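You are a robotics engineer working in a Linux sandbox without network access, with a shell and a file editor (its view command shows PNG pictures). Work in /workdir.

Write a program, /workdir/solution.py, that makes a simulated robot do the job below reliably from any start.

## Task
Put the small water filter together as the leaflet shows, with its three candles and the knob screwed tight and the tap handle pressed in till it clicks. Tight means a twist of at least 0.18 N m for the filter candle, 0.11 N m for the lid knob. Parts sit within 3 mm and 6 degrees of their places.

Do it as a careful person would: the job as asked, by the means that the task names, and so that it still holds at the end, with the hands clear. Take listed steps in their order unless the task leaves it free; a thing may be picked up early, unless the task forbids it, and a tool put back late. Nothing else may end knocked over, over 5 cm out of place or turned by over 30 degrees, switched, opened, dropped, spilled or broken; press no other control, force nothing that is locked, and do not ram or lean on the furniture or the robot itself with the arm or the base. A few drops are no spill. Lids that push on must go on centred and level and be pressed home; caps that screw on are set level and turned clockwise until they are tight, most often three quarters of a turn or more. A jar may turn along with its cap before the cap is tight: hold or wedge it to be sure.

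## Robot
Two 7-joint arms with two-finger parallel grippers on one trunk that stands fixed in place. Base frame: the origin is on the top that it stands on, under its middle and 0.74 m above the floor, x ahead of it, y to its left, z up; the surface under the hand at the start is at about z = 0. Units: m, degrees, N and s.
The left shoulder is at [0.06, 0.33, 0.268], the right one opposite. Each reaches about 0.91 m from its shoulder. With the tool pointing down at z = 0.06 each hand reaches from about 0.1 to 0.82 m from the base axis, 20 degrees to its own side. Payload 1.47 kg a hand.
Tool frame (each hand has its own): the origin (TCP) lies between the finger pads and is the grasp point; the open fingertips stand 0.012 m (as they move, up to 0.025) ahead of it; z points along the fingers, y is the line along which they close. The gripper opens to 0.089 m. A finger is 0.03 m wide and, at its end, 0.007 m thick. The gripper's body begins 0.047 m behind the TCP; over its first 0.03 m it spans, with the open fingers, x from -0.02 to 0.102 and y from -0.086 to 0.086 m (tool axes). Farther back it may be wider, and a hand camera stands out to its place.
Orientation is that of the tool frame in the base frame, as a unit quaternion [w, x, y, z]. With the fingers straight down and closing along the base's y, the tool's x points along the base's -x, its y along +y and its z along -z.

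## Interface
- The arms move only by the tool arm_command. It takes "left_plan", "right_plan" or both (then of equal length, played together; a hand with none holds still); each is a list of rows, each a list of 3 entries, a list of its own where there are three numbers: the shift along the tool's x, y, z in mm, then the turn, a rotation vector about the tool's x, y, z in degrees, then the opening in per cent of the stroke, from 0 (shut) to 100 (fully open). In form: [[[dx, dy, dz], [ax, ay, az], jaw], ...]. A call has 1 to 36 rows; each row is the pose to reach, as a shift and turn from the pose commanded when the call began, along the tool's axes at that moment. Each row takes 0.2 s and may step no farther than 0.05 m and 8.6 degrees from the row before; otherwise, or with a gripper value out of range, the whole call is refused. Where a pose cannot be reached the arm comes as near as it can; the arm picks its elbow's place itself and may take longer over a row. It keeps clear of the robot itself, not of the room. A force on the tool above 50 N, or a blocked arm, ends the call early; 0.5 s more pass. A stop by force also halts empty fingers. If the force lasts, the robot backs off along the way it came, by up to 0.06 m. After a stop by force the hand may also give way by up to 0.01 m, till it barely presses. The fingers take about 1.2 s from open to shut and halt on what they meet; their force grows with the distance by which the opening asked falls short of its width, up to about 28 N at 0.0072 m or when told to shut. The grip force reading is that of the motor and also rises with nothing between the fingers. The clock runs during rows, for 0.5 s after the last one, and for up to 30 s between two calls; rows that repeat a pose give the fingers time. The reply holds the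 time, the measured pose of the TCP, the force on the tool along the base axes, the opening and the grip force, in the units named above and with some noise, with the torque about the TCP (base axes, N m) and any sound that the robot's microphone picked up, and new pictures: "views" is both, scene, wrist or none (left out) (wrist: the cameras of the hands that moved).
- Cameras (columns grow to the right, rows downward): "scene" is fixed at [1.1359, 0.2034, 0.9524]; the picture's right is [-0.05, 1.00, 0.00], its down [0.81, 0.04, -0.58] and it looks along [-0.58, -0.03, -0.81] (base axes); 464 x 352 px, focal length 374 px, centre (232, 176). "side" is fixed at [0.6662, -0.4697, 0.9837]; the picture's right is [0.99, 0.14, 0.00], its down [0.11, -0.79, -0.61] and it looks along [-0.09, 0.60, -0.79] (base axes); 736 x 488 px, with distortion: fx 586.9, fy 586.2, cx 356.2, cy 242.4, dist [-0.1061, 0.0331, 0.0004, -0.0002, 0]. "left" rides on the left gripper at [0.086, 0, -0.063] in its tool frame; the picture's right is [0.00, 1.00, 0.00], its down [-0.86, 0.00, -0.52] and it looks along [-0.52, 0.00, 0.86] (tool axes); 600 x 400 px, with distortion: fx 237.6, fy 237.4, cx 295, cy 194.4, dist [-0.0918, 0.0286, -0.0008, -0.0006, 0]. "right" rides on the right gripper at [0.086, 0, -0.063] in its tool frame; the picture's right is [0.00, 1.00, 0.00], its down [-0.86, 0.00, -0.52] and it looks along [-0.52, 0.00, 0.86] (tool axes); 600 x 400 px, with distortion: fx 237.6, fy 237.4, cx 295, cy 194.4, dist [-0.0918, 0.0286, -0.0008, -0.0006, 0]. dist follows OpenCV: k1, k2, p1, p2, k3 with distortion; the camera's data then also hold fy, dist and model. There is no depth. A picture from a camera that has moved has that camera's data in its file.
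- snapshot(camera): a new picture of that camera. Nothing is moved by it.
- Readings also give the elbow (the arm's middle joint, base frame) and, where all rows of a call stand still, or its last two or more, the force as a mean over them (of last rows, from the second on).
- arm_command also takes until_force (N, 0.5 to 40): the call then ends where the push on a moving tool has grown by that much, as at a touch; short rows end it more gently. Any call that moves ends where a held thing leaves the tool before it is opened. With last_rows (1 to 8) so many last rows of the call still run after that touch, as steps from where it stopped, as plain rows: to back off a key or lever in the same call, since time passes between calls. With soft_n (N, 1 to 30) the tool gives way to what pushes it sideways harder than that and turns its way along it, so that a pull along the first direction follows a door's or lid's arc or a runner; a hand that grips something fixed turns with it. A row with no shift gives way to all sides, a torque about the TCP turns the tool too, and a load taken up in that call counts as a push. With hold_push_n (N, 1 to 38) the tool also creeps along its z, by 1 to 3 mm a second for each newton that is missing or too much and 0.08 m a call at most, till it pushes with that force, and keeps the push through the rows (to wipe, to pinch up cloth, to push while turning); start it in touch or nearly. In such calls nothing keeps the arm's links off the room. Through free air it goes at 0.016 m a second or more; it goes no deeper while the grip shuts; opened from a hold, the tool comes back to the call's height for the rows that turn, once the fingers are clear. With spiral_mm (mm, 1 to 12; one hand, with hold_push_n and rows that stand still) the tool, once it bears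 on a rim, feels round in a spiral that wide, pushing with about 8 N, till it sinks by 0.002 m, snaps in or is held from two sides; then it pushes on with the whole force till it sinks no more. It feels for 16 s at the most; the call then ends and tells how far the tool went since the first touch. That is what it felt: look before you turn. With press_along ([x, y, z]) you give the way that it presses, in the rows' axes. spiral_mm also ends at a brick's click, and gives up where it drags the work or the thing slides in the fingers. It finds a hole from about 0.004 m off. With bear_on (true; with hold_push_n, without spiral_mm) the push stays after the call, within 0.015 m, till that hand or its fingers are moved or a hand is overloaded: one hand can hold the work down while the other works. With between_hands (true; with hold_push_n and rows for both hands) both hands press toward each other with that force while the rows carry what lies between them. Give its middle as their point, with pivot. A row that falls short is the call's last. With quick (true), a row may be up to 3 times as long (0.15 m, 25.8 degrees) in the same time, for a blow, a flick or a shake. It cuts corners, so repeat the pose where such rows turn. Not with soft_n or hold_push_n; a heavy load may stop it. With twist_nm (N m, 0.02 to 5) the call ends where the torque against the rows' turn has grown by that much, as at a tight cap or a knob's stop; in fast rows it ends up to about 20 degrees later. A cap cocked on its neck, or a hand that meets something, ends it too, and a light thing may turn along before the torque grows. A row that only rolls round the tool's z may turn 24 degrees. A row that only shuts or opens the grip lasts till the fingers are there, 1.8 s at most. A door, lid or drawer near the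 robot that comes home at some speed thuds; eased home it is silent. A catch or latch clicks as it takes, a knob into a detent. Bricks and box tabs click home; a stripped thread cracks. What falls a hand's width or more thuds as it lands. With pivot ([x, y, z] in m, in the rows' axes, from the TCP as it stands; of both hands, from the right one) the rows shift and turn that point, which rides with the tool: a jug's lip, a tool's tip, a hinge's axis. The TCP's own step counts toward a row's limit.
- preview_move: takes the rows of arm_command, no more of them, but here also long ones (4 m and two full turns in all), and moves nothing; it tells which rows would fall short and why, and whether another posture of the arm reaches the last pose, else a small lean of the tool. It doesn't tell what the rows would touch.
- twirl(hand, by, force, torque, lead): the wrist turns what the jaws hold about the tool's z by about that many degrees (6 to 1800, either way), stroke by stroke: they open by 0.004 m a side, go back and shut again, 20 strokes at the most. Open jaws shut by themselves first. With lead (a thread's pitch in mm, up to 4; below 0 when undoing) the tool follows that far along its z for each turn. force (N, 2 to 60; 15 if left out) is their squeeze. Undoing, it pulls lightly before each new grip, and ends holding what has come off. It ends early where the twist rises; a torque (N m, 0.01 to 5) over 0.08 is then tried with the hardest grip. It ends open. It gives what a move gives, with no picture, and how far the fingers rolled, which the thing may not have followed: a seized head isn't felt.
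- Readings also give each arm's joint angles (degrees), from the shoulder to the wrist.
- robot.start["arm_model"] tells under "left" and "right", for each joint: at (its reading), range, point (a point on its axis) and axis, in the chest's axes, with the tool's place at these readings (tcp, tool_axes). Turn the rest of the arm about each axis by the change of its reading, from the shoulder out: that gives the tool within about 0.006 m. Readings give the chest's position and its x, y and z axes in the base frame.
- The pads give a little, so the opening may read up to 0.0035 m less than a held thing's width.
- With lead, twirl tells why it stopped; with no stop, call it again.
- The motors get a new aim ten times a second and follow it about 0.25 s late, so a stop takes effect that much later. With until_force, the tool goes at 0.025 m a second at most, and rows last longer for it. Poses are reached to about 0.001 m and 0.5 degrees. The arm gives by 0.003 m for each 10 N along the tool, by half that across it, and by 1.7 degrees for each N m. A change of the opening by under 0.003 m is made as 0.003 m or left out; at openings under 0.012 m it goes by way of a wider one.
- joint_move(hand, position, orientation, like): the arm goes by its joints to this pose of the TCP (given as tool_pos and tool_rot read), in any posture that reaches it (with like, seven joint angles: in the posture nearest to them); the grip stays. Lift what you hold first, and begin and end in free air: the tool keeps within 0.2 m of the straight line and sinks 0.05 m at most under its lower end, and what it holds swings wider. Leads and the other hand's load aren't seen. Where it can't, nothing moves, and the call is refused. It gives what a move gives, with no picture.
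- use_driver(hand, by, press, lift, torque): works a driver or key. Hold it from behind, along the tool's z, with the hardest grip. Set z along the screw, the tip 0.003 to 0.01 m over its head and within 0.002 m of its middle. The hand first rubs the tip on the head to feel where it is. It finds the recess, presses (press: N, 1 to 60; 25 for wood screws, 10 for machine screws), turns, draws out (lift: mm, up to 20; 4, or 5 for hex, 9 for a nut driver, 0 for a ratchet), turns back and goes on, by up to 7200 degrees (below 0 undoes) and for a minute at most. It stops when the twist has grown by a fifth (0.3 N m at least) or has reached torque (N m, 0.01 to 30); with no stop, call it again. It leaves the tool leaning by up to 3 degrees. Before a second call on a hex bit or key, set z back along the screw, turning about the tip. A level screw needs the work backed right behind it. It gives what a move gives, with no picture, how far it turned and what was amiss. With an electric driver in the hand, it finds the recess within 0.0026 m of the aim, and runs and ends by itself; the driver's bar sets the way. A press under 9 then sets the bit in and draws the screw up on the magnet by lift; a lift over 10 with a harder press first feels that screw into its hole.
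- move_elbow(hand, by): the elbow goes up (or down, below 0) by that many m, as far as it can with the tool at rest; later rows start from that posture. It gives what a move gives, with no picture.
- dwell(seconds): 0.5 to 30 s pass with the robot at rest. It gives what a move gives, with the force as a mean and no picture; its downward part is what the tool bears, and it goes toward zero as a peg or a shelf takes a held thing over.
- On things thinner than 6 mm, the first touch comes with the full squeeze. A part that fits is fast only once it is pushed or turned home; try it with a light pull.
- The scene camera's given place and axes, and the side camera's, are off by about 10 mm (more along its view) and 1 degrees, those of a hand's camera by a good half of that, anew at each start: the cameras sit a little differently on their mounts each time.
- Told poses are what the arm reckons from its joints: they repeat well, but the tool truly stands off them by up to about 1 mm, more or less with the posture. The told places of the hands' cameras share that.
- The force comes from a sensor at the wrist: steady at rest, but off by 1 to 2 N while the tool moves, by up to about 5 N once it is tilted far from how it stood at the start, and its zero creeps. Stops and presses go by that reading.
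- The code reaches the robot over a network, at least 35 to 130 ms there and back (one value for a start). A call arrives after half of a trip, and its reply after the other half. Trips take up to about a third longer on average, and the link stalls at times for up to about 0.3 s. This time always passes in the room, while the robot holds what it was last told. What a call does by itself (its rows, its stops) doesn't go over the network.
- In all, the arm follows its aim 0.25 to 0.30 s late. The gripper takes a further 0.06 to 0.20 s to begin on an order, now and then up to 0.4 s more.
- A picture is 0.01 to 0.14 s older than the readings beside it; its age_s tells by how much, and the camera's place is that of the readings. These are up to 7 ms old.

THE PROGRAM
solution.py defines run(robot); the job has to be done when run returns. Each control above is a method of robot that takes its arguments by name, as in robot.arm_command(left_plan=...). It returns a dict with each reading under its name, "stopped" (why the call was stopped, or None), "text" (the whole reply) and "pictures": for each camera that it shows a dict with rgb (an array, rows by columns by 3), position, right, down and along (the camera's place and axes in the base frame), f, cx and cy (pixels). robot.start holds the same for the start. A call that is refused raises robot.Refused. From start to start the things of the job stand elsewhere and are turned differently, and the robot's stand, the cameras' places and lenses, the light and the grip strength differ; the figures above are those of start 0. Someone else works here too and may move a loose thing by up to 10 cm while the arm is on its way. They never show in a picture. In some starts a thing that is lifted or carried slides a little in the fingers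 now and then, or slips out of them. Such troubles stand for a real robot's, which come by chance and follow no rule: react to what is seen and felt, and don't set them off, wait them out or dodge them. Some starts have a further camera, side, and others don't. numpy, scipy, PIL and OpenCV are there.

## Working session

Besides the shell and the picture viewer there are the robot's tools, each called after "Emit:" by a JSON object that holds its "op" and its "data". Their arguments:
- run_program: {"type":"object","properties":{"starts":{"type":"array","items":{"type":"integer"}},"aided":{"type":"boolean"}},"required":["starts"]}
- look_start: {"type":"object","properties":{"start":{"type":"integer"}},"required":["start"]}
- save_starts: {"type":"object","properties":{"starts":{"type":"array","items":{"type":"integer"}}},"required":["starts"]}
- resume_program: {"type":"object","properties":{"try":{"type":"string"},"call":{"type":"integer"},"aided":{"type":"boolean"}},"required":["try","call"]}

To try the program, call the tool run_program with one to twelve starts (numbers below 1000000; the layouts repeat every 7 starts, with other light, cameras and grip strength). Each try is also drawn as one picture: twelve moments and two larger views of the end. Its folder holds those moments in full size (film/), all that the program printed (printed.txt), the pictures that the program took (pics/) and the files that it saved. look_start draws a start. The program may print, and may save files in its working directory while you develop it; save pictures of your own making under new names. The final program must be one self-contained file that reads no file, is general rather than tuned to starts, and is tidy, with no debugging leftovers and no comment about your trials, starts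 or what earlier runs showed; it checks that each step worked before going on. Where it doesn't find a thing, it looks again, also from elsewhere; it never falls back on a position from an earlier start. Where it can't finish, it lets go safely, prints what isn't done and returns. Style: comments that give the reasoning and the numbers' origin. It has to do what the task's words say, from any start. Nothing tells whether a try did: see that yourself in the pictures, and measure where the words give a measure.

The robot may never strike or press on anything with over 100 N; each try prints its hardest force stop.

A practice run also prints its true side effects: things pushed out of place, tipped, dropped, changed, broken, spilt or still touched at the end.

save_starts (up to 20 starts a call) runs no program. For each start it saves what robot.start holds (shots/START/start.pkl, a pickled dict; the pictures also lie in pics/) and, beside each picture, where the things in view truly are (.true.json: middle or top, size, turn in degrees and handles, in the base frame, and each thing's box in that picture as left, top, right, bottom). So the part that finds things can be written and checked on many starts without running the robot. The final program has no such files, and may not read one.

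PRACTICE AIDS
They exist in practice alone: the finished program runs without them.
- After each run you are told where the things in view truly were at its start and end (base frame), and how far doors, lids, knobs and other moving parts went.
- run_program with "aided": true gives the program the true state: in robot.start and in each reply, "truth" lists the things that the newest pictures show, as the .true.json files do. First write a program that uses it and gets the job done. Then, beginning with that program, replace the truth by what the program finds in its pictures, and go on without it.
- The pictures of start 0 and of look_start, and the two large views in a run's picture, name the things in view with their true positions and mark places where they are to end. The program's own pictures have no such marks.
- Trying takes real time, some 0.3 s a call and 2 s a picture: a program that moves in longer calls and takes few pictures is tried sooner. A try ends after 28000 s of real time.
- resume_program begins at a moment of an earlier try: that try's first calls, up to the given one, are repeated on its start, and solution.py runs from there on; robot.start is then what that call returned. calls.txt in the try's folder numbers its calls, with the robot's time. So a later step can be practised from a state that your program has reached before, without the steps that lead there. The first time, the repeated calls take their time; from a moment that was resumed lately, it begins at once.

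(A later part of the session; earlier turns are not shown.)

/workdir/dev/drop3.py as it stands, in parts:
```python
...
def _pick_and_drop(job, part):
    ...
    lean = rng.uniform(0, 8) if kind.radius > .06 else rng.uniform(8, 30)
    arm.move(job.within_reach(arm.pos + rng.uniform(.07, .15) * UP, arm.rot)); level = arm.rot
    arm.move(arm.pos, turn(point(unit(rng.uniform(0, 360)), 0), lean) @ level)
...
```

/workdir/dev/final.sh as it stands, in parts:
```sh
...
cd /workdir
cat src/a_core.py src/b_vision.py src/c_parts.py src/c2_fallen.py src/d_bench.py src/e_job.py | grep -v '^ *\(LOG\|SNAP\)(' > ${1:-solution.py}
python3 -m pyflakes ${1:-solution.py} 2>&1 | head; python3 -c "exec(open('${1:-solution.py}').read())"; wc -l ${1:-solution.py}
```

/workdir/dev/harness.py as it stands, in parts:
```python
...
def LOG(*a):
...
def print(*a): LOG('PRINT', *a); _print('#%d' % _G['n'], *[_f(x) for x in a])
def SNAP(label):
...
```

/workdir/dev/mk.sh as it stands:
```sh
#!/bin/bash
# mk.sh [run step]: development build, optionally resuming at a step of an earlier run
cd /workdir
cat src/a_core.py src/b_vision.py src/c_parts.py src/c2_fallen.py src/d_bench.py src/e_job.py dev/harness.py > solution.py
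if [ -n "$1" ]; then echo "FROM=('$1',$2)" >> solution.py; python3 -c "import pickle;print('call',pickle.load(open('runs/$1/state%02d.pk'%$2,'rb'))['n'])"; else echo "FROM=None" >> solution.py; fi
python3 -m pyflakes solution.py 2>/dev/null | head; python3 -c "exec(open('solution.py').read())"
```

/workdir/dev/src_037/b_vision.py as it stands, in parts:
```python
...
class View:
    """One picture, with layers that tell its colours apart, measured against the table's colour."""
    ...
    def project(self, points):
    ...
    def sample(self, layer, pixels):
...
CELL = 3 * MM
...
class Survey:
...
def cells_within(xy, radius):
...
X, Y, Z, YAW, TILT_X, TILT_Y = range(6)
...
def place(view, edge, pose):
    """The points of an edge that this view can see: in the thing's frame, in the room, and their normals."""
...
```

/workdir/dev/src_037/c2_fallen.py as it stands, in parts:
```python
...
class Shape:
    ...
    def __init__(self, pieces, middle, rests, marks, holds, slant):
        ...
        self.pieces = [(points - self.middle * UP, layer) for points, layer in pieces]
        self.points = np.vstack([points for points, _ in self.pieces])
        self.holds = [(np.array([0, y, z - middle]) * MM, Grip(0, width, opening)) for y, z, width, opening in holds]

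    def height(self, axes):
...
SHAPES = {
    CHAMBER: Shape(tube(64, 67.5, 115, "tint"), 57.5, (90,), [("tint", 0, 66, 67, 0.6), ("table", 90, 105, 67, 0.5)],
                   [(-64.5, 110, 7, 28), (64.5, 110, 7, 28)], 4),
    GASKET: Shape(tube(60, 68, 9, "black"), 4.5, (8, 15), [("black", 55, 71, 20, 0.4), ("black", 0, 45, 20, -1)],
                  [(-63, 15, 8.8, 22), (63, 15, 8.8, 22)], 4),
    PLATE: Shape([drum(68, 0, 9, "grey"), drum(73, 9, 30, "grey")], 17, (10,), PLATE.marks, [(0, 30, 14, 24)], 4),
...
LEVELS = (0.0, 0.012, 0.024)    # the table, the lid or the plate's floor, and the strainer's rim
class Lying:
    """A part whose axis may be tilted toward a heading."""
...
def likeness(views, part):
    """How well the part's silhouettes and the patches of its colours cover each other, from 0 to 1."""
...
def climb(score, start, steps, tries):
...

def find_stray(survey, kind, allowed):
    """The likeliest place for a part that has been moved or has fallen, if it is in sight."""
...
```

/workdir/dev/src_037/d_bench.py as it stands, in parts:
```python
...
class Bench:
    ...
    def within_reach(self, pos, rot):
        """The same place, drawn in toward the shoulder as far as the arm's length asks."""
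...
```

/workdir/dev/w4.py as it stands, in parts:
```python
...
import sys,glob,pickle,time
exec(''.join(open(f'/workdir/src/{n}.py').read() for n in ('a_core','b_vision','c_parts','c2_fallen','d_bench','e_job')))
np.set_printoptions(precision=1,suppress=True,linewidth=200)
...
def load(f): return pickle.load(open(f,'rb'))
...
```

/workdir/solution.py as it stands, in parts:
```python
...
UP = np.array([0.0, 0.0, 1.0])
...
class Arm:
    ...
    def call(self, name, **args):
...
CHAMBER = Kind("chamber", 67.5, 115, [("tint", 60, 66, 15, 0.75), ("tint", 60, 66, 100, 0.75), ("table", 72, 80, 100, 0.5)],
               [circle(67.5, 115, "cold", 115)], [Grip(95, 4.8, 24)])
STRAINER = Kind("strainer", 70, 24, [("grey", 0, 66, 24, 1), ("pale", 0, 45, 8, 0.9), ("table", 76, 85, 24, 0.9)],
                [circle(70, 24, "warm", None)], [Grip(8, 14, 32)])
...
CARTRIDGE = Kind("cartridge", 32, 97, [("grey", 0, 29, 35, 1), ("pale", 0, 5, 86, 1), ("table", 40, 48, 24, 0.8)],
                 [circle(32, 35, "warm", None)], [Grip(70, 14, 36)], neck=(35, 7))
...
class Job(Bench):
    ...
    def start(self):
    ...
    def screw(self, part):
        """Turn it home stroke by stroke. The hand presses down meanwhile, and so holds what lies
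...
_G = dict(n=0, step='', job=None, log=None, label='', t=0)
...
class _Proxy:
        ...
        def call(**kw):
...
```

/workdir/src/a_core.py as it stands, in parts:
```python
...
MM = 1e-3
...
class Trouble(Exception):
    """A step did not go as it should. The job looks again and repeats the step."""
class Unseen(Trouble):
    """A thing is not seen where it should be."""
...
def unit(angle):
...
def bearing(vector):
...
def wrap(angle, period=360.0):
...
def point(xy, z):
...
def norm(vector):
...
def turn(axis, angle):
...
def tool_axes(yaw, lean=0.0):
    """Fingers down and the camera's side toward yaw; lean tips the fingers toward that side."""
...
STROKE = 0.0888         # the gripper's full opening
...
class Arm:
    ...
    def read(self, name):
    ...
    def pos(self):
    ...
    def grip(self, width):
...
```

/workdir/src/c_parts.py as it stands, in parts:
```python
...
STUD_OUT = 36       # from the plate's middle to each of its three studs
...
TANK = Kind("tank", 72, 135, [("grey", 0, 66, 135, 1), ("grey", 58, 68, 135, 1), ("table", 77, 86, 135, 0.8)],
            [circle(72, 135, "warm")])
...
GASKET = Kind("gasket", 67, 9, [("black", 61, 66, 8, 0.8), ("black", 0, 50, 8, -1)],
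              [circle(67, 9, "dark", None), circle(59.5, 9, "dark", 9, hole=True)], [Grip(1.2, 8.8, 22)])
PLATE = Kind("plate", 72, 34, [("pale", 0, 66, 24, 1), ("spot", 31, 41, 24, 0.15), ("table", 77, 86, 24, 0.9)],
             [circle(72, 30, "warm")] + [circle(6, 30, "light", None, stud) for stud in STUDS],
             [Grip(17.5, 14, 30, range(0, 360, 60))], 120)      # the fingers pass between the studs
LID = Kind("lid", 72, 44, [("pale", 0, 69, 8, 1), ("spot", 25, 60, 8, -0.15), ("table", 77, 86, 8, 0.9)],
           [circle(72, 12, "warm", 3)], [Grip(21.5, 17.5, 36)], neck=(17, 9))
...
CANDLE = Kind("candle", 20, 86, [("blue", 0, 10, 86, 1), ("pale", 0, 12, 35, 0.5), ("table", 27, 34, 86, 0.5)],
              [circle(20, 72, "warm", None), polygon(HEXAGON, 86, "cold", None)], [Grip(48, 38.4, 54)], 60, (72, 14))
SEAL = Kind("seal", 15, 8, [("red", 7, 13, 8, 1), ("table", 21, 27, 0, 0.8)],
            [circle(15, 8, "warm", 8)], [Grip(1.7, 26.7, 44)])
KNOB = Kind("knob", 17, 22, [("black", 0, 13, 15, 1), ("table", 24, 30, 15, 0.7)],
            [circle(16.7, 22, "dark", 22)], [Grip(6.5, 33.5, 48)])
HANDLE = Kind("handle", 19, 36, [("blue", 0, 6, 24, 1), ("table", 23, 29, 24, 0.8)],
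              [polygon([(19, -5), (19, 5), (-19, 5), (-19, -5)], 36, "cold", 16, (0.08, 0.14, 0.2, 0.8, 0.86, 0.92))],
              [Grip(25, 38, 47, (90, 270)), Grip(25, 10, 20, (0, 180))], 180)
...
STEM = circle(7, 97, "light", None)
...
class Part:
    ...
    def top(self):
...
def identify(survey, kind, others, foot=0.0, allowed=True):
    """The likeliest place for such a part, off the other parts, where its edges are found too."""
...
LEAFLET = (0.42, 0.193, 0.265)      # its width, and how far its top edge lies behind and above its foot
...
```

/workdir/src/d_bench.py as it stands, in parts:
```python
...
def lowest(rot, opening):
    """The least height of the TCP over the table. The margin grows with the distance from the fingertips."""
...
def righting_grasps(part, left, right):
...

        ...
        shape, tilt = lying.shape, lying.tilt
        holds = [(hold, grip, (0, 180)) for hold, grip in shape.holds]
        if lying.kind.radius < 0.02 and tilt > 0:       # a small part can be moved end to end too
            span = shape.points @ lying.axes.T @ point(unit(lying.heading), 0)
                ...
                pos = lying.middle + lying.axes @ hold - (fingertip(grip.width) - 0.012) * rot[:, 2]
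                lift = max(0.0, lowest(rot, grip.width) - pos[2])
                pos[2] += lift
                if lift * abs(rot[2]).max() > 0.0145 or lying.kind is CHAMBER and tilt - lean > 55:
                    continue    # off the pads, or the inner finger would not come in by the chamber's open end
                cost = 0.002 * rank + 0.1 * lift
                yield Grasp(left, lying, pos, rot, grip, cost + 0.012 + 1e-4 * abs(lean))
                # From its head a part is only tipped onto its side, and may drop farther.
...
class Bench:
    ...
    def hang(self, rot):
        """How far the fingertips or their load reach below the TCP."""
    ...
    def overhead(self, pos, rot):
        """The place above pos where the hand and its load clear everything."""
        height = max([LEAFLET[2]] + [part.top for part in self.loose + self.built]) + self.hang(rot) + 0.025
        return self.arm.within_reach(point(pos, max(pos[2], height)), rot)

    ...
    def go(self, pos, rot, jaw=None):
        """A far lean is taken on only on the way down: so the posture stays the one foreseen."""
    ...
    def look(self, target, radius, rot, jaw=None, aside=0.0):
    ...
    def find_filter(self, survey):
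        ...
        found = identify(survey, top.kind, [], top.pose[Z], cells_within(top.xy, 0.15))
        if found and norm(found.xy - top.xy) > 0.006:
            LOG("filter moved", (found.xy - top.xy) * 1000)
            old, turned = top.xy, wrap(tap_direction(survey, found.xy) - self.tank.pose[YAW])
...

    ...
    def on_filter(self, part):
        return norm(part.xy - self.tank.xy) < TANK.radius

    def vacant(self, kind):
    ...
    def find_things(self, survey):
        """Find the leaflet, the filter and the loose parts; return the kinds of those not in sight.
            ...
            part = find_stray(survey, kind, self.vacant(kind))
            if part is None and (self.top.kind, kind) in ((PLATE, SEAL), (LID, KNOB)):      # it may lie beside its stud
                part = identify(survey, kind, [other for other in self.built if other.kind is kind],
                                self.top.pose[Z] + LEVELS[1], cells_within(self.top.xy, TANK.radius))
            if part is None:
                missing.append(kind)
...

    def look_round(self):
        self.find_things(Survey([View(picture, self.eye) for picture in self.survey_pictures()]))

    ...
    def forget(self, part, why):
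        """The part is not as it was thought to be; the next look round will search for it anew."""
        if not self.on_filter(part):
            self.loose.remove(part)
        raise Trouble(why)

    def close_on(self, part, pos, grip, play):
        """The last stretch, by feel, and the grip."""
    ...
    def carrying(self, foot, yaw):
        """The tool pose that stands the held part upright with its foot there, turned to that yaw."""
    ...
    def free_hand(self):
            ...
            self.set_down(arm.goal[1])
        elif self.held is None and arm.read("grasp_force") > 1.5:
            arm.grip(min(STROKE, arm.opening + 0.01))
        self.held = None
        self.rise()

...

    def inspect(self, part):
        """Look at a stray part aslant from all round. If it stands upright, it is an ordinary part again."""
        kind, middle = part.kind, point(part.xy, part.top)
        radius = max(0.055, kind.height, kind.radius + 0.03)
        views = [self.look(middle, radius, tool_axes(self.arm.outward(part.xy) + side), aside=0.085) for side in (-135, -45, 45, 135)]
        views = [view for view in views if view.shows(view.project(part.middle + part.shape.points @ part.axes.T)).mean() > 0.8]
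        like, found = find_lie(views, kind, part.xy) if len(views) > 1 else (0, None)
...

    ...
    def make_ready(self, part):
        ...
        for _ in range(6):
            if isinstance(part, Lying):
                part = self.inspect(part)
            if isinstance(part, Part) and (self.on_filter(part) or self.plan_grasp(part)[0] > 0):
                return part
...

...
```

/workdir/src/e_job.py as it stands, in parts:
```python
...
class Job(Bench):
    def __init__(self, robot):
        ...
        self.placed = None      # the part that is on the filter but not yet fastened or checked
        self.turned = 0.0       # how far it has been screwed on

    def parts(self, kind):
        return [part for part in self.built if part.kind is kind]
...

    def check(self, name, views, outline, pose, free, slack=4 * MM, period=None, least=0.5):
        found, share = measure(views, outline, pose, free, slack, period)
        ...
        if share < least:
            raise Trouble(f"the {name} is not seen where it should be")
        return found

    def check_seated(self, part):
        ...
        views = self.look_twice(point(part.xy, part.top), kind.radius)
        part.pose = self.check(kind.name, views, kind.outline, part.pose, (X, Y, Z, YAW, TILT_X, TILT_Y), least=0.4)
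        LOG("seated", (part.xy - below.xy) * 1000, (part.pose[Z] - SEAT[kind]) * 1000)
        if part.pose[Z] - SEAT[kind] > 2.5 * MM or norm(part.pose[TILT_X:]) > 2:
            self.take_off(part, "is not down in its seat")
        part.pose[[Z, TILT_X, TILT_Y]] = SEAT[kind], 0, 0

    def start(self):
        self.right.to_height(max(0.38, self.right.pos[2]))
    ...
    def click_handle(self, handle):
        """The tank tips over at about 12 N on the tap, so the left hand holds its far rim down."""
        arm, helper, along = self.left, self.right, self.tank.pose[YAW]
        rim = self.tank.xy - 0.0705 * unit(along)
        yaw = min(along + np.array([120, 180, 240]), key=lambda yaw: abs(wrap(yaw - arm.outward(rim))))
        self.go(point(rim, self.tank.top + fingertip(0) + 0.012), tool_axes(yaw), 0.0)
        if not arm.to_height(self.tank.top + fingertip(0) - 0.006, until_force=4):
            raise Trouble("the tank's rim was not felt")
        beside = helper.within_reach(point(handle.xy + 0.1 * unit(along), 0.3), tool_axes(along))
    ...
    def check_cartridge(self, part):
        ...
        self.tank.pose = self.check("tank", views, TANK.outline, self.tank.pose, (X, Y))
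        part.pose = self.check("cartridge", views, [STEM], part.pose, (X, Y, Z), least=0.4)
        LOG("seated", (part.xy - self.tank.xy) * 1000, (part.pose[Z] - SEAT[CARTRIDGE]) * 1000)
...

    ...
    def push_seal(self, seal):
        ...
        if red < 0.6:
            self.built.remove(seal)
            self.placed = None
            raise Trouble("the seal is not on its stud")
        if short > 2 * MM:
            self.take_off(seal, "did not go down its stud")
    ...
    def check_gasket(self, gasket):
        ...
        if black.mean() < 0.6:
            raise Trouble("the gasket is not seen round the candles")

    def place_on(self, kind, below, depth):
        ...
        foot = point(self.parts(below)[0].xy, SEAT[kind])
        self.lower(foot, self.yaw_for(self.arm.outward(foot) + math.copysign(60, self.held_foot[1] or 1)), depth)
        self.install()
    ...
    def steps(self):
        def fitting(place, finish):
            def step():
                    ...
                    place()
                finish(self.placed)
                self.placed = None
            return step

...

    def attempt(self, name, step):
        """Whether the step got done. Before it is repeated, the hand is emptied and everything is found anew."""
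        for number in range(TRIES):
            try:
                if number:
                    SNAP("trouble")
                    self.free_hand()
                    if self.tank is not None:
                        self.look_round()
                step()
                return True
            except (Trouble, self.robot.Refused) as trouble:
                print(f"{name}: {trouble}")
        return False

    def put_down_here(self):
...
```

```bash
cd /workdir && cat > dev/ed.py <<'E'
def edit(p, pairs):
    p='/workdir/src/'+p+'.py'; s=open(p).read()
    for a,b in pairs:
        assert s.count(a)==1,(p,s.count(a),a)
        s=s.replace(a,b)
    open(p,'w').write(s)
E
sed -i 's/job.within_reach/arm.within_reach/' dev/drop3.py
python3 - <<'E'
exec(open('/workdir/dev/ed.py').read())
edit('e_job',[("math.copysign(60, self.held_foot[1] or 1)","math.copysign(60, self.held_foot[1])"),
('''            raise Trouble(f"the {name} is not seen where it should be")''','''            raise Unseen(f"the {name} is not seen where it should be")'''),
('''        self.turned = 0.0       # how far it has been screwed on
''','''        self.turned = 0.0       # how far it has been screwed on
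        self.doubts = 0         # how often it has not been seen there
'''),
('''        part.pose = self.check(kind.name, views, kind.outline, part.pose, (X, Y, Z, YAW, TILT_X, TILT_Y), least=0.4)
        LOG("seated", (part.xy - below.xy) * 1000, (part.pose[Z] - SEAT[kind]) * 1000)
''','''        pose = self.check(kind.name, views, kind.outline, part.pose, (X, Y, Z, YAW, TILT_X, TILT_Y),
                          (12 if self.lost else 4) * MM, kind.period, least=0.4)
        LOG("seated", (pose[:2] - below.xy) * 1000, (pose[Z] - SEAT[kind]) * 1000)
        if pose[Z] - SEAT[kind] < -2.5 * MM and norm(pose[TILT_X:]) < 2:
            raise Unseen(f"the {kind.name} is not there, only the rim below it")
        part.pose = pose
'''),
('''[STEM], part.pose, (X, Y, Z), least=0.4)''','''[STEM], part.pose, (X, Y, Z), (24 if self.lost else 4) * MM, least=0.4)'''),
('''            self.built.remove(seal)
            self.placed = None
            raise Trouble("the seal is not on its stud")
''','''            self.give_up()
            raise Trouble("the seal is not on its stud")
'''),
('''            raise Trouble("the gasket is not seen round the candles")''','''            self.give_up()
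            raise Trouble("the gasket is not seen round the candles")'''),
('''    def check(self, name,''','''    def give_up(self):
        """The part that was thought to be placed is to be searched for."""
        self.built.remove(self.placed)
        self.lost, self.placed = self.placed.kind, None

    def check(self, name,'''),
('''        arm, helper, along = self.left, self.right, self.tank.pose[YAW]
''','''        arm, helper, along = self.left, self.right, self.tank.pose[YAW]
        view = self.look(point(handle.xy, handle.top), HANDLE.radius, tool_axes(along))
        handle.pose = self.check("tap handle", [view], HANDLE.outline, handle.pose, (X, Y, YAW), period=180)
        if abs(wrap(handle.pose[YAW] - along - 90, 180)) > 4:
            self.take_off(handle, "stands askew in the tap")
'''),
('''                finish(self.placed)
                self.placed = None
''','''                finish(self.placed)
                self.placed, self.lost, self.turned, self.doubts = None, None, 0.0, 0
'''),
('''    def attempt(self, name, step):
        """Whether the step got done. Before it is repeated, the hand is emptied and everything is found anew."""
        for number in range(TRIES):
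            try:
                if number:
                    SNAP("trouble")
                    self.free_hand()
                    if self.tank is not None:
                        self.look_round()
                step()
                return True
            except (Trouble, self.robot.Refused) as trouble:
                print(f"{name}: {trouble}")
        return False
''','''    def search_filter(self, kind):
        """A lost part that is not on the table has dropped onto the filter, most likely into its own place.

        A grey one shows only by its edges: it is taken to be in its place, and the step's check will tell."""
        xy, yaw = self.top.xy, self.tank.pose[YAW] + 180
        if kind is HANDLE:
            xy, yaw = self.tap, yaw + 90
        elif kind in (SEAL, CANDLE):
            xy = xy + STUD_OUT * MM * unit(self.top.pose[YAW] + 120 * len(self.parts(kind)))
        seat = Part(kind, [*xy, SEAT[kind], yaw, 0, 0])
        if SHAPES[kind].colour != "grey":
            found = self.inspect_filter(kind, seat.xy if kind is HANDLE else self.tank.xy)
            if isinstance(found, Lying) or norm(found.xy - seat.xy) > 0.006 or found.pose[Z] > SEAT[kind] + 0.022:
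                self.loose.append(found)
                return
        self.placed = seat
        self.built.append(seat)

    def recover(self, trouble):
        """Empty the hand and find everything anew. If a placed part is not seen, the filter may have been moved,
        so it is given up only the second time."""
        SNAP("trouble")
        self.free_hand()
        if isinstance(trouble, Unseen) and self.placed:
            self.doubts += 1
            if self.doubts % 2 == 0:
                self.give_up()
        if self.tank is not None and self.lost in self.look_round():
            self.search_filter(self.lost)

    def attempt(self, name, step):
        """Whether the step got done."""
        trouble = None
        for _ in range(TRIES):
            try:
                if trouble:
                    self.recover(trouble)
                step()
                return True
            except (Trouble, self.robot.Refused) as error:
                trouble = error
                print(f"{name}: {trouble}")
        return False
'''),
])
edit('d_bench',[
('''        height = max([LEAFLET[2]] + [part.top for part in self.loose + self.built]) + self.hang(rot) + 0.025
''','''        tops = [part.top + (self.lost.height if self.lost else 0) for part in self.built]       # a lost part may lie up there
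        height = max([LEAFLET[2]] + tops) + self.hang(rot) + 0.025
'''),
('''        if found and norm(found.xy - top.xy) > 0.006:
''','''        # A wide part that has dropped onto it makes it seem a little shifted.
        if found and norm(found.xy - top.xy) > (0.02 if self.lost and self.lost.radius > 0.06 else 0.006):
'''),
('''        return norm(part.xy - self.tank.xy) < TANK.radius
''','''        return norm(part.xy - self.tank.xy) < TANK.radius or norm(part.xy - self.tap) < 0.02 and part.top > 0.06
'''),
('''            if part is None and (self.top.kind, kind) in ((PLATE, SEAL), (LID, KNOB)):      # it may lie beside its stud
                part = identify(survey, kind, [other for other in self.built if other.kind is kind],
                                self.top.pose[Z] + LEVELS[1], cells_within(self.top.xy, TANK.radius))
''',''),
('''        self.find_things(Survey([View(picture''','''        return self.find_things(Survey([View(picture'''),
('''        if not self.on_filter(part):
            self.loose.remove(part)
        raise Trouble(why)
''','''        self.loose.remove(part)
        self.lost = part.kind
        raise Trouble(why)
'''),
('''        elif self.held is None and arm.read("grasp_force") > 1.5:
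            arm.grip(min(STROKE, arm.opening + 0.01))
        self.held = None
''','''        elif self.held is not None:
            self.lost, self.held = self.held.kind, None
        elif arm.read("grasp_force") > 1.5:
            arm.grip(min(STROKE, arm.opening + 0.01))
'''),
('''    def inspect(self, part):
        """Look at a stray part aslant from all round. If it stands upright, it is an ordinary part again."""
        kind, middle = part.kind, point(part.xy, part.top)
        radius = max(0.055, kind.height, kind.radius + 0.03)
        views = [self.look(middle, radius, tool_axes(self.arm.outward(part.xy) + side), aside=0.085) for side in (-135, -45, 45, 135)]
''','''    def look_all_round(self, target, radius):
        outward = self.arm.outward(target) + 20 * wrap(self.rounds - 1, 3)
        return [self.look(target, radius, tool_axes(outward + side), aside=0.085) for side in (-135, -45, 45, 135)]

    def inspect_filter(self, kind, xy):
        """How a coloured part lies on the filter, near xy."""
        high = max(part.top for part in self.built) + kind.height
        low = SEAT[HANDLE] if kind is HANDLE else self.top.pose[Z]
        views = self.look_all_round(point(xy, high - 0.02), 0.07)
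        like, found = find_aloft(views, kind, xy, (low, high + 0.03), [part for part in self.built if part.kind is kind])
        if like < 0.3:
            raise Trouble(f"the {kind.name} is neither on the table nor on the filter")
        return found if found.tilt > 12 else Part(kind, [*found.foot, found.heading + 90, 0, 0])

    def inspect(self, part):
        """Look at a stray part aslant from all round. If it stands upright, it is an ordinary part again."""
        kind = part.kind
        views = self.look_all_round(point(part.xy, part.top), max(0.055, kind.height, kind.radius + 0.03))
'''),
('''            if isinstance(part, Lying):
                part = self.inspect(part)
''','''            if isinstance(part, Lying) and not self.on_filter(part):
                part = self.inspect(part)
'''),
('''                lift = max(0.0, lowest(rot, grip.width) - pos[2])
                pos[2] += lift
''','''                lift = max(0.0, floor + lowest(rot, grip.width) - pos[2])
                pos[2] += lift
                if floor > 0.04 and abs(lean) > 30:
                    continue
'''),
('''        holds = [(hold, grip, (0, 180)) for hold, grip in shape.holds]
''','''        floor = lying.middle[2] - shape.height(lying.axes)
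        floor *= floor > 0.008      # it lies on something other than the table
        holds = [(hold, grip, (0, 180)) for hold, grip in shape.holds]
        if lying.kind is GASKET:    # a ring can be taken anywhere
            for angle in range(15, 360, 30):
                side = bearing(turn([0, 1, 0], tilt) @ point(unit(angle + 90), 0))
                holds.append((point(0.0635 * unit(angle), 0.006), holds[0][1], (side, side + 180)))
'''),
('''                cost = 0.002 * rank + 0.1 * lift
''','''                cost = 0.002 * min(rank, 3) + 0.1 * lift
'''),
])
edit('c2_fallen',[
('''        self.points = np.vstack([points for points, _ in self.pieces])
''','''        self.points = np.vstack([points for points, _ in self.pieces])
        self.colour = pieces[0][1]
'''),
('''def find_stray(survey''','''def find_aloft(views, kind, xy, heights, others):
    """How a coloured part lies on the filter, where it can rest at any height and tilt: the likeness, and the part.

    The points that have its colour in nearly all views show where it is, and which ways its axis may point."""
    steps = np.arange(-0.13, 0.13, CELL)
    points = np.stack(np.meshgrid(xy[0] + steps, xy[1] + steps, np.arange(*heights, CELL)), -1).reshape(-1, 3)
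    for other in others:
        points = points[np.linalg.norm(points[:, :2] - other.xy, axis=1) > kind.radius + CELL]
    colour = "black" if kind is KNOB else SHAPES[kind].colour
    cloud = points[np.mean([view.sample(colour, view.project(points)) for view in views], axis=0) > 0.68]
    if len(cloud) < 10:
        return 0.0, None
    axes = np.linalg.eigh(np.cov(cloud.T))[1].T
    value, pose = max((climb(lambda x: likeness(views, Lying(kind, x[:3], *x[3:])),
                             np.array([*cloud.mean(0), bearing(axis), math.degrees(math.acos(axis[2]))]), (0.006, 0.006, 0.006, 15, 15), 250)
                       for axis in (*axes, *-axes)), key=lambda best: best[0])
    LOG("aloft", kind.name, len(cloud), value, pose[:3] * 1000, pose[3:])
    return value, Lying(kind, pose[:3], *pose[3:])


def find_stray(survey'''),
])
E
grep -n "SEAT = " -B2 -A3 src/e_job.py; grep -h "seated" runs/037*/log.txt | awk '{print $NF}' | sort -n | tr '\n' ' '; grep -h "check tap handle" runs/037*/log.txt | head -8
```

```text
6-
7-# The height of each part's foot in the finished filter.
8:SEAT = {HANDLE: 0.046, CARTRIDGE: 0.024, PLATE: 0.127, SEAL: 0.139, CANDLE: 0.147, GASKET: 0.139,
9-        CHAMBER: 0.148, STRAINER: 0.243, LID: 0.259, KNOB: 0.290}
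10-STUD_TOP = 0.157
11-PITCH = 1.75 * MM       # of both threads
-2.716 -2.564 -2.387 -2.059 -1.907 -1.9 -1.796 -1.738 -1.312 -1.189 -1.073 -1.061 -1.043 -1.009 -0.9368 -0.9368 -0.8511 -0.8355 -0.809 -0.7625 -0.7602 -0.4706 -0.4252 -0.2972 -0.27 -0.2384 -0.1276 -0.06994 0.3179 0.3564 0.4614 0.6714 #786 t1176 check tap handle 1 [ 0.43 -0.48  0.  ] [52.1  0.   0. ]
#638 t962 check tap handle 1 [-0.3 -1.4  0. ] [56.8  0.   0. ]
#601 t848 check tap handle 1 [ 0.77 -0.12  0.  ] [50.2  0.   0. ]
#589 t858 check tap handle 1 [-0.44 -0.42  0.  ] [68.1  0.   0. ]
#717 t1065 check tap handle 1 [-1.2 -1.8  0. ] [69.  0.  0.]
#636 t915 check tap handle 1 [-0.12 -0.78  0.  ] [52.3  0.   0. ]
#665 t948 check tap handle 1 [ 0.45 -0.82  0.  ] [65.5  0.   0. ]
```

```bash
cd /workdir && for r in runs/037* runs/034*; do grep -B1 "seated" $r/log.txt | grep -v "^--" | awk '/check/{n=$4; sh=$5} /seated/{printf "%s %s/%s  ", n, $NF, sh}'; echo; done
```

```text
cartridge -1.796/1  plate -0.27/0.93  chamber -0.9368/0.97  strainer -0.7625/0.99  lid -2.716/0.98  
cartridge -1.9/1  plate -1.043/0.92  chamber -1.738/0.96  strainer -0.9368/1  lid -1.907/1  
cartridge -0.8355/1  plate -0.4252/0.97  chamber -0.7602/0.98  strainer -0.06994/1  lid -2.059/1  
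cartridge 0.6714/1  plate -0.1276/0.97  chamber -0.2972/0.96  strainer -0.2384/1  lid -1.061/1  
cartridge -2.387/1  plate -0.8511/0.98  
cartridge -0.4706/1  plate -1.073/0.93  chamber -1.312/0.96  strainer 0.4614/0.96  lid -2.564/0.91  
cartridge -1.009/1  plate 0.3179/0.99  chamber -0.809/0.92  strainer 0.3564/0.98  lid -1.189/0.99  
cartridge -1.288/1  plate -0.007841/0.98  chamber -1.046/0.94  strainer 0.5765/1  lid -1.881/1  
cartridge -1.934/1  plate -1.207/0.92  chamber -1.19/0.96  strainer -0.7178/1  lid -2.275/1  
cartridge -0.6242/1  plate -0.7408/0.99  chamber -1.4/0.94  strainer -0.448/1  lid -2.269/0.97  
cartridge -2.269/1  plate -0.02961/0.99  chamber -1.679/0.96  strainer -0.3541/1  lid -0.6329/1  
cartridge -0.9519/1  plate -0.1328/1  
```

```bash
cd /workdir && python3 - <<'E'
exec(open('/workdir/dev/ed.py').read())
s=open('/workdir/src/d_bench.py').read(); a=s.index("    def inspect_filter"); b=s.index("    def inspect(self"); body=s[a:b]
edit('d_bench',[(body,'')])
edit('e_job',[("    def search_filter(",body+"    def search_filter("),
('''        if pose[Z] - SEAT[kind] < -2.5 * MM and norm(pose[TILT_X:]) < 2:
''','''        if self.lost and pose[Z] - SEAT[kind] < -3.3 * MM and norm(pose[TILT_X:]) < 2:
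''')])
E
cat > dev/drop5.py <<'E'

# own drops on the way down to the seat; each start runs a shortened list of steps
_hover = Job.hover
def _hover_and_drop(job, foot, yaw, height):
    arm, kind = job.arm, job.held.kind
    if job.todrop.get(kind, 0) <= 0 or kind in (SEAL, CANDLE) and job.rng.random() > .7: return _hover(job, foot, yaw, height)
    job.todrop[kind] -= 1; rng = job.rng; h = rng.uniform(*HEIGHTS)
    pos, rot = job.carrying(foot + point(rng.normal(0, .001, 2), 0), yaw)
    job.go(arm.within_reach(pos + (height + h) * UP, rot), rot); arm.grip(job.grip.width + .005); arm.call('dwell', seconds=1); arm.grip(0.)
    job.dropped = kind
    raise Trouble(f'own drop of the {kind.name} from {(height + h) * 1000:.0f}')
Job.hover = _hover_and_drop
_view = Job.view
def _truthful(job):
    v = _view(job); k = getattr(job, 'dropped', None); T = job.arm.robot.truth
    return v
_lar = Job.look_all_round
_steps = Job.steps
def _short(job):
    if not hasattr(job, 'rng'):
        job.rng = np.random.default_rng(int(job.robot.start['left_tool_pos'][0] * 1e4 + job.robot.start['pictures']['left']['rgb'][::7, ::7].sum()) + SEED)
        job.plan = PLANS[int(job.rng.integers(len(PLANS)))]; job.todrop = dict(job.plan[1]); print('plan', job.plan[0])
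        if not job.plan[2]:
            job.screw = lambda part: part.kind is KNOB and Job.screw(job, part); job.true_up = lambda: None
    return [s for n, s in enumerate(_steps(job)) if n in job.plan[0]]
Job.steps = _short
_rec = Job.recover
def _recover(job, trouble):
    try: _rec(job, trouble)
    finally:
        k = job.lost
        if k and 'truth' in job.robot.start:
            job.go(job.overhead(point(job.tank.xy + .1 * unit(job.arm.outward(job.tank.xy)), .42), tool_axes(job.arm.outward(job.tank.xy))), tool_axes(job.arm.outward(job.tank.xy))); _G['label'] = 'where'; job.view()
            o = pickle.load(open(sorted(glob.glob('*where.pkl'))[-1], 'rb'))['truth']
            for t in o:
                if t['name'].endswith({'candle': 'filter candle', 'lid': 'filter lid'}.get(k.name, k.name)):
                    LOG('   WHERE', k.name, (np.array(t['centre']) - point(job.tank.xy, 0)) * 1000, 'tilt', t['tilt'], 'yaw', t['yaw'])
            LOG('   THINK', 'placed' if job.placed else [(type(p).__name__, np.round(((p.middle if isinstance(p, Lying) else p.pose[:3] + p.kind.height / 2 * UP) - point(job.tank.xy, 0)) * 1000).tolist(), round(getattr(p, 'tilt', 0))) for p in job.loose if p.kind is k])
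Job.recover = _recover
E
dev/mk.sh; cat dev/drop5.py >> solution.py; cat >> solution.py <<'E'
SEED=1; HEIGHTS=(0.0,0.11)
PLANS=[([0,1,2,3],{HANDLE:1,CARTRIDGE:1,PLATE:1},True), ([0,3,4,5,6,7],{PLATE:1,SEAL:2,CANDLE:1},False), ([0,3,7,8,9,11,12],{GASKET:1,CHAMBER:1},False), ([0,3,12,13,14,15],{STRAINER:1,LID:1,KNOB:1},False),([0,3,7,8,9,11],{CANDLE:2,GASKET:1},False)]
E
python3 -m pyflakes solution.py
```

```text
python3.13: No module named pyflakes
```

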